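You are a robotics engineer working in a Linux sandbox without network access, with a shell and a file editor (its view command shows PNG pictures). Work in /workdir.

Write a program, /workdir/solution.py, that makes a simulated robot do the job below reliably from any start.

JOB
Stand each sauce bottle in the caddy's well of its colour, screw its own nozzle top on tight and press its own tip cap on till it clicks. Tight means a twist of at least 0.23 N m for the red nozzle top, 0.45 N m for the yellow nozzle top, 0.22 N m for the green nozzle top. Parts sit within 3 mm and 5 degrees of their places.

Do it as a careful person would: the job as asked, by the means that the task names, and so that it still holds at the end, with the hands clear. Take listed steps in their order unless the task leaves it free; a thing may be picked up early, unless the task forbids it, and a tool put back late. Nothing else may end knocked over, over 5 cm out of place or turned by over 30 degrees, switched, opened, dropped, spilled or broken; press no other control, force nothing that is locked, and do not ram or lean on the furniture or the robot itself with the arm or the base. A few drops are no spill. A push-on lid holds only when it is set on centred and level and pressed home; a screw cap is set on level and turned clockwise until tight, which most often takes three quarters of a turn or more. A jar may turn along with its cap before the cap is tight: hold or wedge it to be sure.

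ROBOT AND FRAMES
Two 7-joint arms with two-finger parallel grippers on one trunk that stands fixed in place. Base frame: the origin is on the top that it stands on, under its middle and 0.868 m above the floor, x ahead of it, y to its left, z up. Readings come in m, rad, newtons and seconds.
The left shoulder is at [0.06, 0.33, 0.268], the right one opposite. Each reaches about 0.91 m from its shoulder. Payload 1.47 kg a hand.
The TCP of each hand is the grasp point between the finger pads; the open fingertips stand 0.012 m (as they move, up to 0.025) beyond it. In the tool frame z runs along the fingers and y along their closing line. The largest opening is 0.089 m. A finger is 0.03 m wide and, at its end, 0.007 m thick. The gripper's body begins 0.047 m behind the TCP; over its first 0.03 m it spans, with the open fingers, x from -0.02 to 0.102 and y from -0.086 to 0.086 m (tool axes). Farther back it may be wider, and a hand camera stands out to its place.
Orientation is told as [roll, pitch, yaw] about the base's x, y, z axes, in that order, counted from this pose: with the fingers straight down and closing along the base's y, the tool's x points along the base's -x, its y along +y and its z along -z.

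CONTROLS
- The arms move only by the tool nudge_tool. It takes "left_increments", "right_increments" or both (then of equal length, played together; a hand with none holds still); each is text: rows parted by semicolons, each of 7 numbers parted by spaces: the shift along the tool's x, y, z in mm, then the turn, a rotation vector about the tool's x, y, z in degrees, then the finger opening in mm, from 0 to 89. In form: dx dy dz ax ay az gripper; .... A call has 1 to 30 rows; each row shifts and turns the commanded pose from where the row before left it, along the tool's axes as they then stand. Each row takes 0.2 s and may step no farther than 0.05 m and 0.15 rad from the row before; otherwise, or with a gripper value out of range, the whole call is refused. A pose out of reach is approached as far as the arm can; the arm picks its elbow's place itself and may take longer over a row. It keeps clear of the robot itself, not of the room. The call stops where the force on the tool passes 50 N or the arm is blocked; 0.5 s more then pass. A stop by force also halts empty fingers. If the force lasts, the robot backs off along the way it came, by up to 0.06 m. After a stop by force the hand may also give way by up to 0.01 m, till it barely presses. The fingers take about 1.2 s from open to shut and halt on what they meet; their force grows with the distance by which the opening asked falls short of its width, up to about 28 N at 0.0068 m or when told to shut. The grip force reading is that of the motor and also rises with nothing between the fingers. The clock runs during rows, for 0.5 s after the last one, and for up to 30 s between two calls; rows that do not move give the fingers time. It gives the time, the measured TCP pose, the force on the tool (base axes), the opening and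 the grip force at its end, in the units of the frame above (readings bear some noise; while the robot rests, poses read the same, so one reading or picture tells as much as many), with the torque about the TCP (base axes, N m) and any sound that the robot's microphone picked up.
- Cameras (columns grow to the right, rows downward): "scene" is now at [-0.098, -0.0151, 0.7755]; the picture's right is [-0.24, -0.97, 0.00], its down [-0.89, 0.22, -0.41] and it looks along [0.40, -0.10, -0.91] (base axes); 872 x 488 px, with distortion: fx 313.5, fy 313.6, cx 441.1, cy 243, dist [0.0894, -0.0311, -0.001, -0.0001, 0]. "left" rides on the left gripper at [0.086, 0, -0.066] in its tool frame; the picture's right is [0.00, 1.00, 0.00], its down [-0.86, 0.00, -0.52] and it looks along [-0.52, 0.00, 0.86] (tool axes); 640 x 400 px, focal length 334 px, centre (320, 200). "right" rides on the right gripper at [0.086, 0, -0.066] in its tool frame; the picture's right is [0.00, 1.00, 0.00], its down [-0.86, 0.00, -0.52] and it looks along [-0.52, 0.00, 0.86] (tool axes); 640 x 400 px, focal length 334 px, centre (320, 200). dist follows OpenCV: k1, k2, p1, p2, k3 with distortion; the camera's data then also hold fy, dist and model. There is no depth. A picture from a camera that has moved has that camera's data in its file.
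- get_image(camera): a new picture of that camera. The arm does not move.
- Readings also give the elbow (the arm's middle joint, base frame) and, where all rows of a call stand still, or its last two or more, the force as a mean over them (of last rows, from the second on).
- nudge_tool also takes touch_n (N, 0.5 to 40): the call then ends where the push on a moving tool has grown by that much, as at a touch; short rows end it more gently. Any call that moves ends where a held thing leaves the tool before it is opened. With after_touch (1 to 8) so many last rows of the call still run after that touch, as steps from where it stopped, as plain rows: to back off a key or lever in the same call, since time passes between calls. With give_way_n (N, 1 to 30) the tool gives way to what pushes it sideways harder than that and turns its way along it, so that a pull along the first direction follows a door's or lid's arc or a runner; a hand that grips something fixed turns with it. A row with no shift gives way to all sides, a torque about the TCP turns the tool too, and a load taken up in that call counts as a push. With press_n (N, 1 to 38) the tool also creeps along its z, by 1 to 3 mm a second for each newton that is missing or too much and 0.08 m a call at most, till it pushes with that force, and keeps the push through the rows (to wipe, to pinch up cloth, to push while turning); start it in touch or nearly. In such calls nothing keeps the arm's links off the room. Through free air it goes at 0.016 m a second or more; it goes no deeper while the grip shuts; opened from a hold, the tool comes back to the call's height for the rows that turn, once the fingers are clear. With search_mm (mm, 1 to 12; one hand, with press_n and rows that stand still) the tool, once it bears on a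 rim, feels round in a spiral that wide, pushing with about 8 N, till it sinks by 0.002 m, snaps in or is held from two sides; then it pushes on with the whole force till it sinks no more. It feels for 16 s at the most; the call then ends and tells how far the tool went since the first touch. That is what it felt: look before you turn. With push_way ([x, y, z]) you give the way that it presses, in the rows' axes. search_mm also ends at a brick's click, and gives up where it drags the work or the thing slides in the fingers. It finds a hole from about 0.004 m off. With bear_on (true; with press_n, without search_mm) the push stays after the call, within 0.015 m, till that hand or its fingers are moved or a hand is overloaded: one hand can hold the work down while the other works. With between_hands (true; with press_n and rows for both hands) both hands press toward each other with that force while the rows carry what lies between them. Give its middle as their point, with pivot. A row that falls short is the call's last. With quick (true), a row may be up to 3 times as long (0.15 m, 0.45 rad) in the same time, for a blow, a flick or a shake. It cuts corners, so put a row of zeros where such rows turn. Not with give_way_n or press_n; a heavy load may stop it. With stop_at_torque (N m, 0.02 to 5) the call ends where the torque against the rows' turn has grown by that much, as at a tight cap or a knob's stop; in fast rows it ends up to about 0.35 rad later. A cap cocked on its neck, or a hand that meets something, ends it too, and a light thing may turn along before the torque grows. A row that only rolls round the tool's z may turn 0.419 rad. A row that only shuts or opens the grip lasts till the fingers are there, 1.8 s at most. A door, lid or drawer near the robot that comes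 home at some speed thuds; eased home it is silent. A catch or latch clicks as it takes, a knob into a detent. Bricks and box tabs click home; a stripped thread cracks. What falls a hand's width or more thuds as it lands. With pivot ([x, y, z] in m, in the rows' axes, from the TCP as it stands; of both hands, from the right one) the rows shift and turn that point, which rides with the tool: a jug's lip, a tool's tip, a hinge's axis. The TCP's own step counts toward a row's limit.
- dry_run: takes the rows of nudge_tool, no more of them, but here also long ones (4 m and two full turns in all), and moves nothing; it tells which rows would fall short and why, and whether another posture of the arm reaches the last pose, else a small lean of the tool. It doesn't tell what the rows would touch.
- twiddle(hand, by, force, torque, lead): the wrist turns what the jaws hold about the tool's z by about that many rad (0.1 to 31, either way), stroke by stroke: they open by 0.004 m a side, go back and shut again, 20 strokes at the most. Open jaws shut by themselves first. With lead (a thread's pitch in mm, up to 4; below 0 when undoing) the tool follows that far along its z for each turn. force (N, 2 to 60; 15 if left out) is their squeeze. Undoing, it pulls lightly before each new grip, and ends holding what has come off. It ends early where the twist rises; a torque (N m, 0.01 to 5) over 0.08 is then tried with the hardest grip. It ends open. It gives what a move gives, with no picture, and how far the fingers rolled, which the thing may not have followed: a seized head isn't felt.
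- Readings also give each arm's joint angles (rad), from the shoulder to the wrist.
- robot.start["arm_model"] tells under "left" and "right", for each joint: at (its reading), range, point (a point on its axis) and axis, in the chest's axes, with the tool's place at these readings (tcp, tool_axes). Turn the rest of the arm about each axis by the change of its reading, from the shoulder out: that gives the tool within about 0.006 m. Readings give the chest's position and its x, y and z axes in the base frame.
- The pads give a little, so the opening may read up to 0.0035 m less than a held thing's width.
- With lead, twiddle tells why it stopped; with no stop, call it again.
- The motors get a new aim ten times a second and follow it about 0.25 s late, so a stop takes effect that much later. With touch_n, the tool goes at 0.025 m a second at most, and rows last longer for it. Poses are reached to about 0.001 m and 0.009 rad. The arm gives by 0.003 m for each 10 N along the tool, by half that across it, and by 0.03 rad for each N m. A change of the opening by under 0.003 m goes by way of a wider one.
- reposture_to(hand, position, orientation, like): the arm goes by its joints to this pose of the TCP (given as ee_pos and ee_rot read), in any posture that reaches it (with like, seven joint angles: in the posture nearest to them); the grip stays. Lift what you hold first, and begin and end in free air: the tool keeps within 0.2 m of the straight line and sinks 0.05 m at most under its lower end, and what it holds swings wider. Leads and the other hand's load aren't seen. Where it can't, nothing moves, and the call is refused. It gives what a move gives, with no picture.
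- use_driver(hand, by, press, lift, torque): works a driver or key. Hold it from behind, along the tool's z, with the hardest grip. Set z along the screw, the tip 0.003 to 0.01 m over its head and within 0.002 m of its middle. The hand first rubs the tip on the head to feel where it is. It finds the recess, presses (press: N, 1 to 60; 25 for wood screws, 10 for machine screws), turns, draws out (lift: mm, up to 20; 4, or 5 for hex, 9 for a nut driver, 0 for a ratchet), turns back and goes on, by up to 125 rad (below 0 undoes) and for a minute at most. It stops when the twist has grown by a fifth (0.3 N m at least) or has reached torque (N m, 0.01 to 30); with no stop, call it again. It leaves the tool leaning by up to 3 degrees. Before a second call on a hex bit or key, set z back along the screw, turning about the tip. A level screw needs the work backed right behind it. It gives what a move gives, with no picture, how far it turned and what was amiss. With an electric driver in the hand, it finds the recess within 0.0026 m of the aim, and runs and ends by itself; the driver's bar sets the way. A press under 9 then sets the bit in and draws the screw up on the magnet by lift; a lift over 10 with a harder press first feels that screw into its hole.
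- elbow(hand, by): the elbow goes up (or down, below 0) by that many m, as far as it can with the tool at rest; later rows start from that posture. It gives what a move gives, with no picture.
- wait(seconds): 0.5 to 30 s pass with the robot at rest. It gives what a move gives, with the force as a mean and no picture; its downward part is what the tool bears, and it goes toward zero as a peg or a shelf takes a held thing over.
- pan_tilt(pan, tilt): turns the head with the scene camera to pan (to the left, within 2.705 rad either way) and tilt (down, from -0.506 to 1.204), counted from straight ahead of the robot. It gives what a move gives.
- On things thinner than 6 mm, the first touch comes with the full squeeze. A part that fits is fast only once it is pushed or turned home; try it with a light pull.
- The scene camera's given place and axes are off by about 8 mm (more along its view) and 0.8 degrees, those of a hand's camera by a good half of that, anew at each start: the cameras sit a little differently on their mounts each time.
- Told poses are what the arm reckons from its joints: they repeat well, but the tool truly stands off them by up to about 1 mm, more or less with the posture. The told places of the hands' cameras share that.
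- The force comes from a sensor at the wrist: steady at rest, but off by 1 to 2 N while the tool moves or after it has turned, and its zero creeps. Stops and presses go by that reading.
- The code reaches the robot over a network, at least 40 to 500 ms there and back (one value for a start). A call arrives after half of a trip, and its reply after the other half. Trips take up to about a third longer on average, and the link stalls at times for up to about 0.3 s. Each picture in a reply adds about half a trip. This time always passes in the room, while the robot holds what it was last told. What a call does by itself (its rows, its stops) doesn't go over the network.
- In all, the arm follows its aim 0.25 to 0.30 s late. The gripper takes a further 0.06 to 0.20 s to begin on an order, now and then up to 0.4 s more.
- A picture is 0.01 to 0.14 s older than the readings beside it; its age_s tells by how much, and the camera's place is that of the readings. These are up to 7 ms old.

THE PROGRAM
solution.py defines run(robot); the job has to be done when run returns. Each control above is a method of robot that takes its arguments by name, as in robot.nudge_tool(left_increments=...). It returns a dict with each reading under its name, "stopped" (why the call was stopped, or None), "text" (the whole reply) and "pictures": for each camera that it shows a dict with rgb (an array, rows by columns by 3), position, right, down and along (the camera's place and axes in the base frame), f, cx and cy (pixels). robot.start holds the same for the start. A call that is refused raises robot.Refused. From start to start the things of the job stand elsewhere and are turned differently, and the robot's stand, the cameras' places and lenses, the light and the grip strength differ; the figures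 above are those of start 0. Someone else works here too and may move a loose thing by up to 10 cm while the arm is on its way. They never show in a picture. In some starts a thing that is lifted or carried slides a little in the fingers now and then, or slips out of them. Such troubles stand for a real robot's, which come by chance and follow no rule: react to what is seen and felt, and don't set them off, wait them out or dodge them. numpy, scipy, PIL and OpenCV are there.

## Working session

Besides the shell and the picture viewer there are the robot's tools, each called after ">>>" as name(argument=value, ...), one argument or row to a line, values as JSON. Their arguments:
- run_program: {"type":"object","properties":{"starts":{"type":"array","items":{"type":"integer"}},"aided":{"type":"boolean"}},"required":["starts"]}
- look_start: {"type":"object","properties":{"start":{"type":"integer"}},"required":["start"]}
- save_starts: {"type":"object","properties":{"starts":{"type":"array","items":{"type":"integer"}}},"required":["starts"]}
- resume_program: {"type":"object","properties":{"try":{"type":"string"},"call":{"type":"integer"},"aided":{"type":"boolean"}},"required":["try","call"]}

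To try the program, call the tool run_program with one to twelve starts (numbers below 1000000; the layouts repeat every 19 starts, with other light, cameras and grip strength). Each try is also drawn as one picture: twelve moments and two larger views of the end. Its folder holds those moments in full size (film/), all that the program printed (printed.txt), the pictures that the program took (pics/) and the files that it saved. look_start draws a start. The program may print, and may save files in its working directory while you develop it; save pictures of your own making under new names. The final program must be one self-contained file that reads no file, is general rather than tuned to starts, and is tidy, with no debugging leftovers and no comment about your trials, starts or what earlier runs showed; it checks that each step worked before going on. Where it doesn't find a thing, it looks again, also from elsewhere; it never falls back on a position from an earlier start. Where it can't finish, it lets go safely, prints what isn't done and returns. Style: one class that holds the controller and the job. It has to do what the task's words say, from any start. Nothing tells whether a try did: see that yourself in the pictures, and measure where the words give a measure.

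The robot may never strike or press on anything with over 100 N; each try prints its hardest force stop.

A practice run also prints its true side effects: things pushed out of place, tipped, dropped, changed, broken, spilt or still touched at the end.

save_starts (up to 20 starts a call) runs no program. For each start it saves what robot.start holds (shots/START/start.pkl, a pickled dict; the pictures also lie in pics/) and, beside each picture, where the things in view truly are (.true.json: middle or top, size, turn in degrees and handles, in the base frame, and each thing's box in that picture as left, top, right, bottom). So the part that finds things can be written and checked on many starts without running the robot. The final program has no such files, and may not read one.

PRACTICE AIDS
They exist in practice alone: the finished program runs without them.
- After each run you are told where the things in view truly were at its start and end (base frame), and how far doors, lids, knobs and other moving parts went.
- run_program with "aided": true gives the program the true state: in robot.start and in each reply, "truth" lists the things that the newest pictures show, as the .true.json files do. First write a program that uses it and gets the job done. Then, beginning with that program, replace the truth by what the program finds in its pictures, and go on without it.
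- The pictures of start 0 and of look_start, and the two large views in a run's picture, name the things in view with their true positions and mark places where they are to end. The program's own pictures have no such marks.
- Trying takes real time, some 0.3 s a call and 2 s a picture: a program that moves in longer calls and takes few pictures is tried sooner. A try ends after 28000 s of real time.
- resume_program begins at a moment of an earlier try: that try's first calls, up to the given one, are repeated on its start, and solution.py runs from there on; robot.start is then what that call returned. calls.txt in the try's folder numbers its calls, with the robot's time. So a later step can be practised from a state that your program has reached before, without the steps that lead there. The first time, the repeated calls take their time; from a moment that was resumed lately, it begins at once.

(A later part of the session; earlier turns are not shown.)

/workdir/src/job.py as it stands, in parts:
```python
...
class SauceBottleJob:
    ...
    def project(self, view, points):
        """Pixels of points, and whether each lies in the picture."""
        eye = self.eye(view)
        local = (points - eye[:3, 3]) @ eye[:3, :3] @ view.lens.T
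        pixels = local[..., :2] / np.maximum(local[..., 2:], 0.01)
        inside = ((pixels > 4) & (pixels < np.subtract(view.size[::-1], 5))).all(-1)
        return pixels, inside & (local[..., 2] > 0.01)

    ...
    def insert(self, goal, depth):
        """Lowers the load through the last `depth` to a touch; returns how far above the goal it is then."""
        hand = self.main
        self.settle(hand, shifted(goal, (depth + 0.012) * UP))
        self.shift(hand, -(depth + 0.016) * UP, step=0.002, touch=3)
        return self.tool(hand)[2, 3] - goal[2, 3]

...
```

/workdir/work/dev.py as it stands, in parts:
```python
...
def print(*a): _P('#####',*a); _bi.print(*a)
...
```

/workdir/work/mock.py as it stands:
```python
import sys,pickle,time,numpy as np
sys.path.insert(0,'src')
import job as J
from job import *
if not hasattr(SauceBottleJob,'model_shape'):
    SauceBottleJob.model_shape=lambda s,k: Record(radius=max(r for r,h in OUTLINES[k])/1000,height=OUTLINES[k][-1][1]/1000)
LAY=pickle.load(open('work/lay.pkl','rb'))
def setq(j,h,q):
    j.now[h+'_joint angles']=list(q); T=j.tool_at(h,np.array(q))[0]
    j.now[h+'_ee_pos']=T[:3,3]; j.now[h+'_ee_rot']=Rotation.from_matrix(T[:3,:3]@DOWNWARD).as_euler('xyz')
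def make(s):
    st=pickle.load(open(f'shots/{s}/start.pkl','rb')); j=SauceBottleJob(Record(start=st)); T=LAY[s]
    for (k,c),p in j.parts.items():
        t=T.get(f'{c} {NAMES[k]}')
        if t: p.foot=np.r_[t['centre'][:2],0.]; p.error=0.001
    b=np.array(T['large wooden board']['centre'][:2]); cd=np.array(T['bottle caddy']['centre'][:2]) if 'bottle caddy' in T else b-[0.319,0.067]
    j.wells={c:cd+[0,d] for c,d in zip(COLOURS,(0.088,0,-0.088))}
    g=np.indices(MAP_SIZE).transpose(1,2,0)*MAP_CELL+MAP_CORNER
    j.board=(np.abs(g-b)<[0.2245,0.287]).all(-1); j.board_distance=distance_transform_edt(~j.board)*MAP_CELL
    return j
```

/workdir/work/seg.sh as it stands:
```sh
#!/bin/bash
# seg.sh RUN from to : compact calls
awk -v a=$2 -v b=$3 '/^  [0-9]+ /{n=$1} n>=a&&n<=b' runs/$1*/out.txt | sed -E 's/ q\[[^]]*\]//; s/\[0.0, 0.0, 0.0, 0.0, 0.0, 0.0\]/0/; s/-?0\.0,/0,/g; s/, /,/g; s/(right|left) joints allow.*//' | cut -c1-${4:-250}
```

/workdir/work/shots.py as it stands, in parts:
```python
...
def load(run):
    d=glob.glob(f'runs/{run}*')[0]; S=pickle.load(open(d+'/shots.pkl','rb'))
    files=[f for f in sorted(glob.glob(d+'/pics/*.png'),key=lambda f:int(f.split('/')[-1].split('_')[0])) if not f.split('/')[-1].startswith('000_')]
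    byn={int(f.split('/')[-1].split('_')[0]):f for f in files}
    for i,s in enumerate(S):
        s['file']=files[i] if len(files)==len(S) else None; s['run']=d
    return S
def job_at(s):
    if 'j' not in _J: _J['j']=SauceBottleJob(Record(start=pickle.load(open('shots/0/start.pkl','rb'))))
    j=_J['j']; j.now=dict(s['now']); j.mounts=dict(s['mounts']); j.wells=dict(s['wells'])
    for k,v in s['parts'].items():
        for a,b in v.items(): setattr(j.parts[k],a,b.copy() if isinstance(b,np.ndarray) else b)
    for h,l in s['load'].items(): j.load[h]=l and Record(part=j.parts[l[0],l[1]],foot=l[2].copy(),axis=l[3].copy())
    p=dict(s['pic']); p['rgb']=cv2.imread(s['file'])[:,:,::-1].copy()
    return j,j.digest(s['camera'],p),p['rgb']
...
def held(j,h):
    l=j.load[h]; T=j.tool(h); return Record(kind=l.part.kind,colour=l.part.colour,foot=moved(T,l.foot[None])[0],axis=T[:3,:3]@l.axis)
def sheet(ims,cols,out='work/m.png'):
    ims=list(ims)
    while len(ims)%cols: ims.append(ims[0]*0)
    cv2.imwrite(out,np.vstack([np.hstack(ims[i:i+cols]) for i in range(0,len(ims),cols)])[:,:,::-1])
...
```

```bash
cd /workdir; sed -i 's#runs/$1\*/out.txt#runs/$1/out.txt#' work/seg.sh; sed -i 's#| cut -c1#| sed "s/the force on the tool changed.*\\(INHAND\\|$\\)/touch \\1/; s/stopped in //; s/(right hand): //" | cut -c1#' work/seg.sh; work/seg.sh 018_start0 172 186 230 | grep -v -e pic -e measure; echo; work/seg.sh 018_start0 354 369 230 | grep -v -e pic -e repost; echo;  work/seg.sh 018_start0 455 459 230
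```

```text
     gauge [  1.78  -0.85 109.69] pitch -1.6 agree 0.76 green sauce bottle: err [-1.2  0.  -1.8] true [0.233,-0.268,0.273] tilt 0
== insert  (call 172,cpu 43)
  173 [295.1|406] r 6r [3.2,2.7,134.7,0,-1.5,-0.0] g0  -> [0.235,-0.267,0.1733] [-0.003,-0.023,-1.833] F[0.5,0.2,0.0] T[-0.03,0.09,0.01] w0.0501  INHAND [0,0,35] tilt 1
  174 [296.2|409] r 2r [-0.3,0.8,-0.3,0,0,0.0] g0  -> [0.2361,-0.2672,0.1745] [-0.003,-0.023,-1.833] F[0.5,0.2,-0.3] T[-0.02,0.07,0.0] w0.0501  INHAND [0,0,36] tilt 1
  175 [299.1|414] r 30r [1.3,0.2,59.0,0,0,0.0] g0 touch_n=3 -> [0.2367,-0.2676,0.1556] [-0.003,-0.023,-1.833] F[-0.4,0.3,0.7] T[0.04,0.04,0.0] w0.0501 STOP row 12 touch 
##### Trouble: the green sauce bottle did not go into its well.
== stand_bottle green sauce bottle (call 175,cpu 43)
== line_up green sauce bottle (call 175,cpu 43)
  176 [301.0|418] r 6r [-3.2,-0.4,-139.1,0,0,0.0] g0  -> [0.2356,-0.2673,0.2946] [-0.003,-0.024,-1.833] F[-0.1,0,-0.4] T[-0.01,-0.01,0.0] w0.0501  INHAND [0,1,36] tilt 1
  177 [302.6|421] r repost dq=0.069 -> [0.2359,-0.2673,0.3103] [0,-0.025,-2.096] F[-0.1,-0.1,-0.5] T[0.01,-0.01,0.0] w0.0501  INHAND [0,0,35] tilt 1
  178 [305.0|426] r repost dq=0.092 -> [0.2355,-0.2672,0.3104] [0.023,-0.003,2.787] F[-0.4,-0.3,0.0] T[0.06,-0.07,-0.01] w0.0501  INHAND [1,0,35] tilt 2
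  181 [308.9|434] r repost dq=0.063 -> [0.2351,-0.2669,0.3111] [0.002,-0.024,-2.101] F[-0.1,0,-0.3] T[-0.01,-0.02,0.0] w0.0501  INHAND [0,0,35] tilt 1
     gauge [  0.94  -0.84 110.2 ] pitch -1.4 agree 0.74 green sauce bottle: err [-1.5 -0.1 -1.8] true [0.235,-0.268,0.275] tilt 1
== insert  (call 183,cpu 44)
  184 [312.6|443] r 6r [3.8,0.8,136.7,0.1,0,-0.0] g0  -> [0.2356,-0.2669,0.1741] [0.002,-0.025,-2.093] F[-0.3,0,0.0] T[0,-0.04,0.0] w0.0501  INHAND [0,1,35] tilt 1
  185 [319.6|456] r 30r [1.5,-0.1,59.0,0,0,0.0] g0 touch_n=3 -> [0.2355,-0.2681,0.1156] [0,-0.025,-2.093] F[0,-0.1,0.4] T[0.04,0.05,0.0] w0.0501 STOP row 30 touch 
  186 [320.9|458] r 1r 0 g72  -> [0.2355,-0.268,0.1155] [0,-0.025,-2.093] F[0,-0.2,-0.1] T[0.03,0.02,0.0] w0.0723 

     gauge [ 1.55 -0.88 25.13] pitch 0.2 agree 0.77 yellow nozzle top: err [-2.1  0.2  0.5] true [0.234,-0.179,0.246] tilt 0
     measure well [ 0.2343 -0.1799] [0.235,-0.18,0.026] ['yellow sauce bottle: err [-1.4 -0.4 -0.5] true [0.236,-0.18,0.08] tilt 0'] [np.float64(0.9),np.float64(0.87)]
== insert  (call 354,cpu 129)
  355 [714.2|1163] r 3r [-2.7,1.6,57.5,0,0.2,-0.3] g0  -> [0.236,-0.1818,0.1892] [0.002,0,-1.042] F[1.5,0.6,-0.3] T[-0.08,0.23,0.04] w0.0423  INHAND [0,0,1] tilt 0
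  356 [716.4|1167] r 12r [0,0,23.0,0,0,0.0] g0 touch_n=3 -> [0.2368,-0.1813,0.178] [0.002,0,-1.042] F[-0.1,-0.2,0.4] T[0.02,0.01,0.0] w0.0423 STOP row 8 touch 
  357 [719.5|1174] r 10r [0,0,0,0,0,68.8] g0 press_n=7 stop_at_torque=0.15 -> [0.2375,-0.1807,0.1801] [-0.005,0,-2.243] F[-2.5,-1.3,8.6] T[0.18,-0.09,-0.02] w0.0423  INHAND [1,0,1] tilt 0
  358 [720.6|1176] r 2r [0,0,-3.0,0,0,0.0] g0  -> [0.2359,-0.1811,0.1807] [0.003,0,-2.244] F[-1.8,-0.9,3.4] T[0.15,-0.16,-0.03] w0.0423  INHAND [1,1,1] tilt 0
##### Trouble: the yellow nozzle top did not go onto the neck.
== set_top yellow nozzle top (call 358,cpu 129)
== line_up yellow nozzle top (call 358,cpu 129)
  359 [721.7|1178] r 2r [0,0.1,-29.4,0,0,0.0] g0  -> [0.2363,-0.181,0.209] [0.005,-0.002,-2.242] F[-1.4,-0.5,0.2] T[0.07,-0.2,-0.04] w0.0423  INHAND [0,1,1] tilt 1
     gauge [ 1.67 -0.91 25.12] pitch -0.1 agree 0.74 yellow nozzle top: err [-1.8  0.3  0.5] true [0.236,-0.181,0.245] tilt 0
     measure well [ 0.2345 -0.18  ] [0.235,-0.18,0.026] ['yellow sauce bottle: err [-0.9  0.2 -0.5] true [0.234,-0.181,0.08] tilt 0'] [np.float64(0.88),np.float64(0.88)]
== insert  (call 366,cpu 130)
  367 [734.1|1202] r 3r [0.3,-0.9,56.5,-0.1,-0.4,0.0] g0  -> [0.2346,-0.182,0.1887] [0.004,-0.002,-1.047] F[-0.2,-0.1,-0.1] T[0.01,-0.03,0.0] w0.0423  INHAND [0,0,1] tilt 1
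  368 [736.4|1205] r 12r [0,-0.1,23.0,0,0,0.0] g0 touch_n=3 -> [0.2353,-0.1816,0.178] [0.004,-0.002,-1.047] F[-0.2,-0.1,0.5] T[0,0.01,0.0] w0.0423 STOP row 9 touch 
  369 [739.1|1211] r 10r [0,0,0,0,0,68.8] g0 press_n=7 stop_at_torque=0.15 -> [0.236,-0.181,0.1801] [0,0.004,-2.245] F[-2.7,-2.2,9.2] T[0.18,-0.02,0.01] w0.0423  INHAND [1,1,1] tilt 0

  455 pic right
     gauge [ 4.2  -0.83 23.57] pitch -2.7 agree 0.52 red nozzle top: err [-1.8  0.7  2.5] true [0.235,-0.091,0.245] tilt 0
     measure well [ 0.2345 -0.092 ] [0.235,-0.18,0.026] ['red sauce bottle: err [-0.6  0.1 -0.5] true [0.236,-0.093,0.08] tilt 0'] [np.float64(0.84),np.float64(0.87)]
== insert  (call 455,cpu 144)
  456 [894.5|1510] r 3r [-2.7,0.6,58.4,0.1,-2.6,-0.1] g0  -> [0.2377,-0.096,0.1877] [0.004,-0.053,-1.042] F[1.4,0.7,-0.7] T[-0.11,0.2,0.02] w0.0429  INHAND [1,1,1] tilt 3
  457 [895.6|1511] r 2r [0.6,0.2,-0.1,0,0,0.0] g0  -> [0.2381,-0.0949,0.188] [0.004,-0.053,-1.042] F[1.4,0.4,-0.8] T[-0.06,0.2,0.02] w0.0429  INHAND [1,0,1] tilt 3
  458 [897.8|1515] r 12r [1.2,-0.1,23.0,0,0,0.0] g0 touch_n=3 -> [0.2383,-0.0943,0.1789] [0.004,-0.053,-1.042] F[-0.1,0,0.9] T[0.01,0,0.0] w0.0429 STOP row 8 touch 
  459 [900.9|1523] r 10r [0,0,0,0,0,68.8] g0 press_n=7 stop_at_torque=0.15 -> [0.2386,-0.0936,0.1811] [0.044,-0.004,-2.243] F[-2.2,-0.3,8.1] T[0.24,-0.17,-0.01] w0.0429  INHAND [1,0,1] tilt 2
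```

```bash
cd /workdir && grep -v '^  [0-9]' runs/018_start9/out.txt | grep -v -e seen -e '== take' -e '== insert' | sed 's/np.float64//g; s/nozzle //g; s/sauce //g' | cut -c1-230; grep -c REFUSED runs/018*/out.txt
```

```text
== survey  (call 0, cpu 1)
     mount [ 0.0017 -0.0021 -0.0004] [-0.0052 -0.0076 -0.0056] {'red': array([ 0.2852, -0.1417]), 'yellow': array([ 0.2853, -0.2297]), 'green': array([ 0.2853, -0.3176])} [0.285, -0.23, 0.026]
== relay green tip cap (call 24, cpu 15)
== pick right green tip cap (call 25, cpu 16)
== set_down right (call 34, cpu 17)
     gauge [-21.92  -0.23  25.91] pitch 54.8 agree 0.99 green tip cap: err [ 0.3  1.1 -4.3] true [0.21, -0.551, 0.196] tilt 0
== relay yellow top (call 41, cpu 19)
== pick right yellow top (call 42, cpu 21)
##### Trouble: the arm fell short of its aim.
== relay yellow top (call 53, cpu 22)
== pick right yellow top (call 57, cpu 23)
== set_down right (call 66, cpu 24)
     gauge [-14.01   0.5   29.56] pitch 35.9 agree 1.00 yellow top: err [-0.4  0.5 -1.3] true [0.24, 0.035, 0.21] tilt 0
== stand_bottle green bottle (call 75, cpu 27)
== pick right green bottle (call 76, cpu 30)
== line_up green bottle (call 83, cpu 30)
     gauge [-40.17   0.12 103.38] pitch 23.5 agree 0.72 green bottle: err [ 0.2  1.1 -3. ] true [0.285, -0.318, 0.272] tilt 0
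     measure well [ 0.2849 -0.3175] [0.285, -0.23, 0.026] [] []
== set_top green top (call 92, cpu 31)
== pick right green top (call 93, cpu 32)
== line_up green top (call 102, cpu 32)
     gauge [-1.02  0.45 26.96] pitch 2.3 agree 0.77 green top: err [ 0.2  0.2 -1.2] true [0.286, -0.318, 0.245] tilt 0
     measure well [ 0.285  -0.3175] [0.285, -0.23, 0.026] ['green bottle: err [-0.2  0.4 -0.5] true [0.286, -0.318, 0.08] tilt 0'] [(0.88), (0.88)]
##### Trouble: the green top did not go onto the neck.
== set_top green top (call 114, cpu 33)
== line_up green top (call 114, cpu 33)
     gauge [-0.45  0.73 25.91] pitch 2.4 agree 0.81 green top: err [ 0.4  0.9 -0.4] true [0.285, -0.318, 0.246] tilt 2
     measure well [ 0.2854 -0.3176] [0.285, -0.23, 0.026] ['green bottle: err [ 0.7  0.2 -0.5] true [0.286, -0.319, 0.08] tilt 0'] [(0.84), (0.81)]
== tighten green top (call 128, cpu 34)
== hold_bottle green (call 128, cpu 34)
     measure well [ 0.2849 -0.3177] [0.285, -0.23, 0.026] ['green bottle: err [ 0.1  1.1 -0.5] true [0.285, -0.32, 0.08] tilt 1', 'green top: err [ 0.6  1.1 -0.3] true [0.285, -0.321, 0.17] tilt 1'] [(0.86)]
##### The green top took a twist of 0.36 N m.
== press_cap green tip cap (call 176, cpu 42)
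== pick right green tip cap (call 177, cpu 42)
== line_up green tip cap (call 186, cpu 43)
##### Trouble: no free way for the right arm.
== press_cap green tip cap (call 186, cpu 104)
== line_up green tip cap (call 186, cpu 104)
##### Trouble: no free way for the right arm.
== press_cap green tip cap (call 186, cpu 163)
== line_up green tip cap (call 186, cpu 163)
##### Trouble: no free way for the right arm.
== press_cap green tip cap (call 186, cpu 225)
== line_up green tip cap (call 186, cpu 225)
##### Trouble: no free way for the right arm.
== press_cap green tip cap (call 186, cpu 289)
== line_up green tip cap (call 186, cpu 289)
##### Trouble: no free way for the right arm.
== clear_hands  (call 186, cpu 353)
== set_down right (call 186, cpu 353)
     gauge [-1.85  0.46 29.22] pitch -0.1 agree 0.30 green tip cap: err [ 0.9 -0.  -1. ] true [0.211, -0.55, 0.195] tilt 0
== stand_bottle yellow bottle (call 196, cpu 381)
== pick right yellow bottle (call 198, cpu 383)
== line_up yellow bottle (call 205, cpu 384)
     gauge [40.37 -0.29 99.85] pitch -23.0 agree 0.83 yellow bottle: err [-0.5  0.1 -0.3] true [0.286, -0.229, 0.273] tilt 0
     measure well [ 0.2852 -0.23  ] [0.285, -0.23, 0.026] [] []
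== set_top yellow top (call 213, cpu 385)
== pick right yellow top (call 214, cpu 385)
== line_up yellow top (call 223, cpu 386)
     gauge [ 2.01  0.4  24.83] pitch -0.6 agree 0.76 yellow top: err [-0.4  1.8  0.7] true [0.285, -0.229, 0.245] tilt 0
     measure well [ 0.2852 -0.2295] [0.285, -0.23, 0.026] ['yellow bottle: err [-0.2  0.8 -0.5] true [0.285, -0.229, 0.08] tilt 0'] [(0.87), (0.87)]
##### Trouble: the yellow top did not go onto the neck.
== set_top yellow top (call 234, cpu 388)
== line_up yellow top (call 234, cpu 388)
     gauge [ 1.28  0.44 24.8 ] pitch 0.2 agree 0.70 yellow top: err [0.3 1.5 0.6] true [0.285, -0.23, 0.244] tilt 0
     measure well [ 0.2855 -0.2297] [0.285, -0.23, 0.026] ['yellow bottle: err [ 1.   0.8 -0.5] true [0.284, -0.231, 0.08] tilt 0'] [(0.88), (0.88)]
== tighten yellow top (call 248, cpu 389)
== hold_bottle yellow (call 248, cpu 389)
     measure well [ 0.2853 -0.23  ] [0.285, -0.23, 0.026] ['yellow bottle: err [-1.7  0.7 -0.5] true [0.286, -0.231, 0.08] tilt 0', 'yellow top: err [ 0.2 -0.2  0.7] true [0.286, -0.231, 0.17] tilt 0'] [(0.71)]
##### The yellow top took a twist of 0.70 N m.
== press_cap yellow tip cap (call 292, cpu 396)
== pick right yellow tip cap (call 295, cpu 397)
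== line_up yellow tip cap (call 304, cpu 397)
     gauge [-0.59 -0.48 29.41] pitch -0.3 agree 0.93 yellow tip cap: err [-1.1  1.1 -1.5] true [0.287, -0.232, 0.231] tilt 0
     measure well [ 0.2855 -0.2298] [0.285, -0.23, 0.026] ['yellow bottle: err [-1.5  0.8 -0.5] true [0.286, -0.23, 0.08] tilt 0', 'yellow top: err [ 0.4 -0.1  1.7] true [0.286, -0.23, 0.162] tilt 0'] [(0.81), (0.88)]
== stand_bottle red bottle (call 320, cpu 399)
== pick right red bottle (call 322, cpu 403)
== line_up red bottle (call 329, cpu 403)
     gauge [ 20.26  -0.49 107.45] pitch -10.5 agree 0.74 red bottle: err [ 0.2  0.4 -1.9] true [0.286, -0.141, 0.273] tilt 0
     measure well [ 0.2852 -0.1417] [0.285, -0.23, 0.026] [] []
== set_top red top (call 344, cpu 405)
== pick right red top (call 345, cpu 406)
== line_up red top (call 355, cpu 406)
     gauge [ 7.72  0.76 21.96] pitch 0.6 agree 0.43 red top: err [-3.   7.4  5.1] true [0.286, -0.141, 0.244] tilt 0
     measure well [ 0.2853 -0.1414] [0.285, -0.23, 0.026] ['red bottle: err [ 0.3  0.1 -0.5] true [0.286, -0.14, 0.08] tilt 0'] [(0.84), (0.84)]
##### Trouble: the red top did not go onto the neck.
== set_top red top (call 366, cpu 408)
== line_up red top (call 366, cpu 408)
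     gauge [ 0.39 -0.34 26.62] pitch -0.3 agree 0.84 red top: err [0.  0.  0.2] true [0.282, -0.134, 0.24] tilt 1
     measure well [ 0.2854 -0.1414] [0.285, -0.23, 0.026] ['red bottle: err [ 0.   0.9 -0.5] true [0.286, -0.141, 0.08] tilt 0'] [(0.86), (0.83)]
== tighten red top (call 380, cpu 410)
== hold_bottle red (call 380, cpu 410)
     measure well [ 0.2849 -0.1419] [0.285, -0.23, 0.026] ['red bottle: err [ 0.1 -1.4 -0.5] true [0.286, -0.141, 0.08] tilt 0', 'red top: err [ 0.5 -0.2  1.3] true [0.286, -0.142, 0.17] tilt 0'] [(0.85)]
     measure well [ 0.2849 -0.1419] [0.285, -0.23, 0.026] ['red bottle: err [-0.6 -1.3 -0.5] true [0.286, -0.141, 0.08] tilt 0', 'red top: err [-0.3 -1.   2. ] true [0.286, -0.141, 0.17] tilt 0'] [(0.84)]
##### The red top took a twist of 0.37 N m.
== press_cap red tip cap (call 431, cpu 418)
== pick right red tip cap (call 434, cpu 420)
== line_up red tip cap (call 443, cpu 420)
     gauge [-0.5  -0.59 28.48] pitch 0.0 agree 0.90 red tip cap: err [-0.6  0.1 -1.1] true [0.286, -0.141, 0.23] tilt 0
     measure well [ 0.2856 -0.1413] [0.285, -0.23, 0.026] ['red bottle: err [-0.   0.4 -0.5] true [0.286, -0.141, 0.08] tilt 0', 'red top: err [0.3 0.6 1.2] true [0.286, -0.141, 0.162] tilt 0'] [(0.87), (0.9)]
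== clear_hands  (call 459, cpu 422)
##### Not done: green tip cap.
cpu 421.785350837
runs/018_start0/out.txt:0
runs/018_start9/out.txt:1
```

```bash
cd /workdir && cat > work/inhand.py <<'E'
import sys,re
for f in sys.argv[1:]:
    print(f); cur=[]; name=''
    def flush():
        if cur:
            out=[]
            for n,v,t in cur:
                if not out or max(abs(a-b) for a,b in zip(v,out[-1][1]))>=2 or abs(t-out[-1][2])>=3: out.append((n,v,t))
            print('  ',name,' '.join(f'{n}:{v}t{t}' for n,v,t in out).replace(', ',','))
        cur.clear()
    for l in open(f+'/out.txt'):
        if l.startswith('== pick'): flush(); name=l[8:].split('(')[0]
        m=re.match(r'  (\d+) .*INHAND (\[.*?\]) tilt (\d+)',l)
        if m: cur.append((int(m[1]),eval(m[2]),int(m[3])))
    flush()
E
python3 work/inhand.py runs/018*; grep seen runs/018_start0/out.txt | head -42 | sed -E 's/ e[0-9.]+ / /g; s/\[ +/[/g; s/  +/ /g' | cut -c1-170 | grep -n . | awk 'NR<14 || /yc/'; grep REFUSED runs/018_start9/out.txt | cut -c1-400
```

```text
runs/018_start0
   right yellow nozzle top  125:[-1,1,8]t0 129:[0,-1,8]t3
   right yellow tip cap  145:[8,0,21]t0 146:[8,0,21]t13 147:[8,0,21]t0
   right green sauce bottle  164:[1,0,35]t0 165:[0,0,36]t5 166:[0,0,35]t0
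   right green nozzle top  199:[1,0,2]t0 200:[1,0,1]t3 201:[1,0,1]t0
   right green tip cap  289:[0,0,18]t0
   right yellow sauce bottle  322:[2,0,36]t0 323:[2,0,36]t11 324:[1,0,35]t1 332:[3,0,35]t2
   right yellow nozzle top  346:[0,0,1]t0 408:[0,0,1]t5 409:[1,-1,1]t0
   right red sauce bottle  427:[17,0,31]t0 428:[16,0,30]t8 429:[16,0,31]t0
   right red nozzle top  447:[1,0,1]t0 456:[1,1,1]t3 508:[1,-1,1]t5 513:[1,1,1]t1
runs/018_start9
   right green tip cap  34:[-11,0,17]t0
   right yellow nozzle top  66:[1,0,8]t0 67:[1,0,8]t6 69:[1,0,8]t0
   right green sauce bottle  83:[-11,0,33]t0
   right green nozzle top  102:[1,0,2]t0
   right green tip cap  186:[0,0,18]t0
   right yellow sauce bottle  205:[13,0,33]t0
   right yellow nozzle top  223:[0,-1,1]t0
   right yellow tip cap  304:[0,0,17]t0
   right red sauce bottle  329:[6,0,34]t0 330:[6,0,34]t5 331:[7,0,34]t0 332:[6,0,34]t15 335:[6,0,34]t0
   right red nozzle top  355:[0,0,2]t0
   right red tip cap  443:[-1,0,17]t0
1: seen scene rt 0.98 [0 2 0]; yb 0.94 [4 2 -1]; gb 0.89 [1 0 -1]
2: seen right rc 0.80 [5 -1 -1]; yt 0.97 [7 0 0]; gt 0.93 [5 -1 0]
3: seen left 
4: seen scene rt 1.00 [0 2 0]; yb 0.99 [4 2 -1]; gb 1.00 [1 0 -1]
5: seen right rb 0.90 [-5 3 -1]; rt 0.98 [-1 -2 0]; rc 0.96 [-6 4 -1]; yb 0.99 [4 2 -1]; yt 0.97 [7 0 0]; gt 0.97 [-7 5 0]; gc 0.88 [-6 4 0]
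6: seen right yb 0.99 [4 2 -1]; gb 0.86 [-1 6 -1]
7: seen right rb 0.90 [-5 3 -1]; rt 0.99 [-3 -3 0]; gb 0.86 [-1 6 -1]
8: seen right rb 0.90 [-5 3 -1]; rc 0.97 [-4 2 -1]; yt 0.97 [-1 2 0]; gc 0.87 [-9 -103 0]
9: seen right rb 0.80 [4 0 -1]; rc 0.97 [-4 2 -1]; gt 0.99 [1 4 0]; gc 0.87 [-9 -103 0]
10: seen right yb 0.61 [3 2 -1]; gb 0.97 [1 3 -1]
11: seen right rb 0.76 [-3 0 -1]; rt 0.99 [3 0 0]; gb 0.97 [1 3 -1]
12: seen right rb 0.76 [-3 0 -1]; rc 0.99 [-4 1 -1]; yt 1.00 [-2 3 0]; gc 1.00 [-8 -105 0]
13: seen right rb 0.96 [-2 0 -1]; rc 0.99 [-4 1 -1]; yt 1.00 [-2 3 0]; gt 0.99 [-4 2 0]; gc 1.00 [-8 -105 0]
30: seen left yc 0.84 [2 3 0]
32: seen left rt 1.00 [0 0 0]; yb 0.67 [0 -1 -1]; yc 0.87 [2 0 0]
34: seen left rt 1.00 [0 0 0]; yb 0.67 [0 -1 -1]; yc 0.95 [2 -2 0]; gb 0.82 [-1 1 -1]
39: seen right rb 0.98 [-1 2 -1]; rt 1.00 [1 1 0]; yb 0.79 [2 -1 -1]; yc 1.00 [2 0 0]; gb 0.93 [0 0 -1]; gt 1.00 [0 0 0]; gc 0.97 [1 0 0]
40: seen right rb 0.88 [-1 -1 -1]; yb 0.79 [2 -1 -1]; yt 0.56 [-2 1 0]; yc 1.00 [2 0 0]; gb 0.93 [0 0 -1]
  55 reposture_to REFUSED it found no way there; nothing moved {'hand': 'right', 'position': [0.14877882360000322, -0.24102821011512565, 0.20758190819831096], 'orientation': [8.18789480661053e-14, 0.5999999999999504, -0.5235987755983036], 'like': [0.8755391774240915, -1.2078794863943787, -0.6696988223441802, 2.856969834340851, -0.06438758728534981, 1.6506079303644274, -1.9354769408732981]}
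```

```bash
cd /workdir && grep -E '^  (17[6-9]|18[5-6]) ' runs/018_start9/out.txt | cut -c1-260; echo; grep -E '^  (21[3-9]|22[0-9]|23[0-9]|24[0-7]) ' runs/018_start0/out.txt | sed -E 's/ F\[.* w/ w/' | cut -c1-220; work/seg.sh 018_start9 42 54 200 | grep -v seen
```

```text
  176 [326.3|555] l repost dq=0.049 -> [0.2422, 0.6852, 0.3479] [0.005, 0.004, -2.044] F[-1.7, 2.0, -2.8] T[-0.4, -0.27, -0.13] w0.0736 q[-1.05, -0.27, -0.04, 1.98, -0.01, 1.43, 0.01] 
  177 [328.4|558] r repost dq=0.012 -> [0.2091, -0.5516, 0.2082] [0.0, 0.002, -0.787] F[-0.4, 0.1, -0.1] T[0.03, -0.06, -0.01] w0.056 q[0.49, -0.52, -1.11, 2.3, 2.63, -1.15, 0.46] 
  178 [329.8|560] r 1r [0.0, 0.0, 0.0, 0.0, 0.0, 0.0] g37  -> [0.2093, -0.5517, 0.2082] [-0.002, 0.0, -0.785] F[0.1, -0.2, -0.2] T[0.05, 0.0, 0.0] w0.0368 q[0.49, -0.52, -1.1, 2.3, 2.63, -1.15, 0.46] 
  185 [338.8|570] r 1r [0.0, 0.0, 0.0, 0.0, 0.0, 0.0] g0  -> [0.2095, -0.551, 0.0278] [0.007, 0.001, -0.785] F[0.2, -0.3, -0.1] T[0.04, 0.03, 0.02] w0.0168 q[1.16, -0.46, -1.91, 2.52, 2.35, -0.62, 0.69] 
  186 [341.1|574] r 8r [0.2, 1.3, -185.0, 0.0, 0.0, 0.0] g0  -> [0.2089, -0.5506, 0.2127] [0.005, 0.0, -0.786] F[0.3, 0.3, -0.2] T[-0.04, 0.03, 0.0] w0.0168 q[0.46, -0.51, -1.09, 2.29, 2.66, -1.15, 0.43]  INHAND [0, 0, 18] tilt 0

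  213 [365.5|535] r 3r [-0.2, 0.0, -58.2, 0.0, 0.0, 0.0] g63  -> [0.2346, -0.27, 0.2297] [0.002, 0.004, 2.206] w0.0627 q[-0.74, -1.48, 0.61, 2.75, 0.62, 1.79, 0.42] 
  214 [367.6|538] r 7r [0.7, 0.3, -169.8, 0.0, 0.0, 0.0] g63  -> [0.2341, -0.27, 0.3997] [0.002, 0.004, 2.206] w0.0627 q[-0.85, -1.16, 0.4, 2.2, 0.4, 2.03, 0.44] 
  215 [374.4|550] l 1r [0.0, 0.0, 0.0, 0.0, 0.0, 0.0] g74  -> [0.2406, 0.6857, 0.348] [0.002, 0.002, -2.044] w0.0741 q[-1.05, -0.27, -0.04, 1.98, -0.01, 1.43, 0.01] 
  216 [377.4|554] l repost dq=0.014 -> [0.5525, 0.2274, 0.2471] [0.568, 0.318, 2.349] w0.0741 q[-0.31, 0.27, 0.29, 1.74, 0.52, 1.42, -1.06] 
  217 [379.5|556] l repost dq=0.028 -> [0.241, -0.2644, 0.2476] [-0.004, 1.48, 0.522] w0.0741 q[0.43, 0.81, 0.62, 1.51, 1.05, 1.39, -2.14] 
  218 [382.2|559] l 6r [-130.4, -1.3, 11.6, -0.1, 0.0, -0.0] g74  -> [0.2431, -0.2663, 0.1168] [-0.002, 1.48, 0.52] w0.0741 q[0.49, 1.07, 0.57, 1.42, 0.97, 1.34, -2.29] 
  219 [383.6|560] l 4r [-12.0, 1.4, 1.7, 0.1, 0.0, -0.0] g74 touch_n=4 -> [0.2417, -0.2661, 0.1046] [0.003, 1.482, 0.525] w0.0741 q[0.49, 1.1, 0.57, 1.42, 0.97, 1.33, -2.31] 
  220 [385.9|563] l 1r [0.0, 0.0, 0.0, 0.0, 0.0, 0.0] g0  -> [0.2418, -0.2662, 0.1046] [-0.007, 1.48, 0.515] w0.0513 q[0.49, 1.09, 0.57, 1.42, 0.97, 1.33, -2.31] 
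  221 [409.4|626] r 1r [0.0, 0.0, 0.0, 0.0, 0.0, 0.0] g56  -> [0.2339, -0.2702, 0.3993] [0.002, 0.004, 2.208] w0.0561 q[-0.85, -1.16, 0.4, 2.2, 0.4, 2.03, 0.44] 
  222 [410.7|629] l 1r [0.0, 0.0, 0.0, 0.0, 0.0, 0.0] g74  -> [0.2418, -0.2662, 0.1046] [-0.005, 1.48, 0.516] w0.0744 q[0.49, 1.09, 0.57, 1.42, 0.97, 1.33, -2.31] 
  223 [412.6|631] l 6r [142.2, -0.1, -13.0, 0.0, 0.0, 0.0] g74  -> [0.2419, -0.2661, 0.2469] [-0.002, 1.48, 0.52] w0.0744 q[0.43, 0.82, 0.64, 1.5, 1.04, 1.39, -2.13] 
  224 [414.9|634] l repost dq=0.017 -> [0.5544, 0.2275, 0.2453] [0.567, 0.326, 2.344] w0.0744 q[-0.32, 0.28, 0.3, 1.73, 0.52, 1.42, -1.07] 
  225 [417.8|637] l repost dq=0.074 -> [0.2425, 0.6861, 0.3485] [-0.002, -0.003, -2.044] w0.0744 q[-1.03, -0.26, -0.06, 1.96, -0.02, 1.44, 0.02] 
  226 [425.6|652] l repost dq=0.012 -> [0.539, 0.227, 0.2842] [0.773, 0.365, 2.489] w0.0744 q[0.03, 0.26, -0.2, 1.71, 0.78, 1.64, -1.1] 
  227 [428.6|656] l repost dq=0.076 -> [0.2417, -0.2659, 0.2481] [0.037, 1.476, 0.56] w0.0744 q[1.06, 0.74, -0.29, 1.48, 1.53, 1.79, -2.22] 
  228 [430.5|658] l 6r [-130.8, 0.1, 11.9, 0.0, 0.2, 0.2] g74  -> [0.2417, -0.2658, 0.1157] [-0.03, 1.483, 0.496] w0.0744 q[1.03, 1.0, -0.25, 1.4, 1.54, 1.76, -2.41] 
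  229 [431.8|659] l 3r [-11.0, 0.3, 0.7, -0.1, -0.2, -0.1] g74 touch_n=4 -> [0.2423, -0.2646, 0.1044] [-0.035, 1.484, 0.49] w0.0744 q[1.03, 1.02, -0.24, 1.39, 1.54, 1.76, -2.42] 
  230 [432.9|662] l 2r [0.3, -0.3, 0.5, 0.0, 0.0, 0.0] g74  -> [0.2418, -0.2656, 0.1056] [-0.035, 1.484, 0.49] w0.0744 q[1.03, 1.02, -0.24, 1.39, 1.54, 1.76, -2.42] 
  231 [434.9|665] l 1r [0.0, 0.0, 0.0, 0.0, 0.0, 0.0] g0  -> [0.242, -0.2655, 0.1053] [-0.026, 1.483, 0.498] w0.0516 q[1.03, 1.02, -0.24, 1.39, 1.54, 1.76, -2.42] 
  232 [458.8|722] l 1r [0.0, 0.0, 0.0, 0.0, 0.0, 0.0] g74  -> [0.242, -0.2655, 0.1053] [-0.026, 1.484, 0.499] w0.0744 q[1.03, 1.02, -0.24, 1.39, 1.54, 1.76, -2.42] 
  233 [460.7|725] l 6r [141.9, -0.3, -12.3, 0.0, 0.0, 0.0] g74  -> [0.2413, -0.2662, 0.2477] [-0.023, 1.482, 0.503] w0.0744 q[1.05, 0.74, -0.27, 1.48, 1.53, 1.78, -2.23] 
  234 [463.0|727] l repost dq=0.005 -> [0.5406, 0.2308, 0.2857] [0.756, 0.387, 2.485] w0.0744 q[-0.02, 0.24, -0.14, 1.72, 0.76, 1.61, -1.12] 
  235 [466.0|730] l repost dq=0.046 -> [0.2422, 0.6865, 0.3474] [-0.002, -0.005, -2.042] w0.0744 q[-1.05, -0.26, -0.04, 1.97, -0.01, 1.44, 0.01] 
  236 [475.5|746] l repost dq=0.047 -> [0.5531, 0.2239, 0.235] [0.524, 0.363, 2.379] w0.0744 q[-0.42, 0.22, 0.4, 1.84, 0.55, 1.29, -1.08] 
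  237 [477.6|747] l repost dq=0.015 -> [0.2411, -0.2635, 0.2426] [-0.021, 1.417, 0.681] w0.0744 q[0.3, 0.7, 0.77, 1.73, 1.12, 1.13, -2.18] 
  238 [480.3|750] l 6r [-123.9, -0.3, 19.6, -0.2, 0.2, -0.2] g74  -> [0.24, -0.265, 0.1168] [0.016, 1.422, 0.709] w0.0744 q[0.37, 0.96, 0.7, 1.67, 1.05, 1.07, -2.35] 
  239 [481.6|751] l 3r [-11.6, -0.2, 0.5, 0.3, -0.1, 0.1] g74 touch_n=4 -> [0.2413, -0.2645, 0.1053] [0.009, 1.424, 0.71] w0.0744 q[0.37, 0.99, 0.69, 1.67, 1.05, 1.06, -2.38] 
  240 [483.6|753] l 1r [0.0, 0.0, 0.0, 0.0, 0.0, 0.0] g0  -> [0.2414, -0.2644, 0.1051] [0.014, 1.422, 0.715] w0.0513 q[0.37, 0.99, 0.69, 1.67, 1.05, 1.06, -2.38] 
  241 [486.0|758] r repost dq=0.008 -> [0.2345, -0.2698, 0.2503] [0.002, 0.002, 1.314] w0.0561 q[-0.24, -1.2, 0.35, 2.74, 0.33, 1.58, 1.73] 
  243 pic right
  244 [489.5|765] r 4r [-2.6, -1.1, 60.1, 0.1, -0.1, -0.2] g56  -> [0.2362, -0.2672, 0.1906] [-0.003, -0.003, 1.314] w0.0561 q[-0.19, -1.23, 0.44, 2.91, 0.42, 1.44, 1.73] 
  245 [491.2|768] r 5r [0.5, -0.0, 22.3, -0.2, 0.2, 0.3] g56 touch_n=4 -> [0.2366, -0.2675, 0.1683] [-0.002, 0.005, 1.305] w0.0561 q[-0.18, -1.22, 0.48, 2.96, 0.45, 1.37, 1.74] 
  246 [493.2|771] r 1r [0.0, 0.0, 0.0, 0.0, 0.0, 0.0] g0  -> [0.2362, -0.2674, 0.1683] [0.0, 0.005, 1.305] w0.0429 q[-0.18, -1.22, 0.48, 2.96, 0.45, 1.38, 1.74] 
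  247 [496.2|777] r 7r [0.0, 0.0, 0.5, 0.0, 0.0, 60.2] g0 stop_at_torque=0.15 -> [0.2369, -0.2678, 0.1678] [-0.005, 0.004, 0.258] w0.0429 q[-0.11, -1.18, 0.43, 2.97, 0.4, 1.34, 2.84] 
  42 [78.2|115] r repost dq=0.011 -> [0.1492,-0.2409,0.2074] [-0.004,0.599,-0.524] F[0.1,0.3,-0.1] T[-0.01,0.02,0.02] w0.0368 
== pick right yellow nozzle top (call 42,cpu 21)
  43 [79.7|117] r 1r 0 g63  -> [0.1493,-0.2411,0.2074] [-0.002,0.599,-0.525] F[0.3,0.2,-0.3] T[0.01,0.05,0.01] w0.0628 
  45 pic right
  46 [83.1|121] r 6r [-68.9,-0.2,101.7,-0.1,0.1,-0.1] g63  -> [0.1486,-0.2413,0.1182] [-0.002,0.602,-0.525] F[0.2,-0.3,0.1] T[0.06,0.02,-0.02] w0.0628  right hand out of reach,approached as far as the
  48 pic right
  49 [85.9|126] r 18r [-49.3,0.4,72.2,0,0.1,-0.1] g63 touch_n=4 -> [0.1487,-0.2413,0.1184] [-0.002,0.599,-0.526] F[-0.1,0,0.0] T[0,-0.01,0.0] w0.0628  right hand out of reach,approached as far as the 
  50 [86.8|127] r 4r [-49.3,0.4,72.2,0,0.1,-0.1] g63  -> [0.1487,-0.2413,0.1184] [-0.002,0.599,-0.526] F[0.2,-0.1,0.0] T[0.03,0.02,0.0] w0.0628  right hand out of reach,approached as far as the arm ca
  51 [87.7|128] r 4r [-34.5,0.3,50.6,0,0,0.0] g63  -> [0.1487,-0.2413,0.1184] [-0.002,0.599,-0.526] F[0,-0.2,0.0] T[0.03,0,-0.01] w0.0628  right hand out of reach,approached as far as the arm can: row
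  52 [88.5|129] r 4r [-34.5,0.3,50.6,0,0,0.0] g63  -> [0.1487,-0.2413,0.1184] [-0.002,0.599,-0.526] F[0,0,0.2] T[0,-0.02,0.0] w0.0628  right hand out of reach,approached as far as the arm can: row 1 (
  53 [89.5|130] r 4r [-34.5,0.3,50.6,0,0,0.0] g63  -> [0.1487,-0.2413,0.1184] [-0.002,0.599,-0.526] F[0.1,-0.1,0.1] T[0.01,0,0.0] w0.0628  right hand out of reach,approached as far as the arm can: row
##### Trouble: the arm fell short of its aim.
== relay yellow nozzle top (call 53,cpu 22)
== take yellow nozzle top (call 53,cpu 22)
  54 [91.6|132] r 4r [50.3,-0.1,-73.7,0,0,0.0] g63  -> [0.1487,-0.2413,0.2076] [-0.002,0.599,-0.526] F[0,0.2,-0.1] T[-0.02,0,0.02] w0.0628 
```

```bash
cd /workdir && grep -E '^  (46|49) ' runs/018_start9/out.txt | cut -c150-900; free -m | head -2; cat > work/t7.py <<'E'
import sys; sys.path.insert(0,'work')
from shots import *
ims=[]
for run in ('017_start6','018_start0','018_start9'):
  for s in load(run):
    l=s['load']['right']
    if l and l[0]=='cap' and s['stack'][-2]=='two_views' and len(ims)<8:
        j,v,im=job_at(s); p=held(j,'right'); sc=5
        u=j.project(v,p.foot+p.axis*0.0105)[0].astype(int); x0=u[0]-36; y0=u[1]-50
        im=np.uint8(255*(im/255)**0.55)
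        ims.append(cv2.resize(im[y0:y0+100,x0:x0+72],None,fx=sc,fy=sc,interpolation=cv2.INTER_CUBIC))
sheet(ims[::2]+ims[1::2],4)
E
python3 work/t7.py
```

```text
-0.02] w0.0628 q[0.81, -1.06, -0.85, 3.04, -0.24, 1.38, -2.08]  right hand out of reach, approached as far as the arm can: row 4 (row 4: the arm would meet the robot's body; short by 0.009 m and 0.0 rad)
 -0.01, 0.0] w0.0628 q[0.8, -1.06, -0.85, 3.04, -0.24, 1.38, -2.08]  right hand out of reach, approached as far as the arm can: row 1 (row 1: the arm would meet the robot's body; short by 0.005 m and 0.0 rad)
               total        used        free      shared  buff/cache   available
Mem:            3984         220        3856          13          62        3764
```

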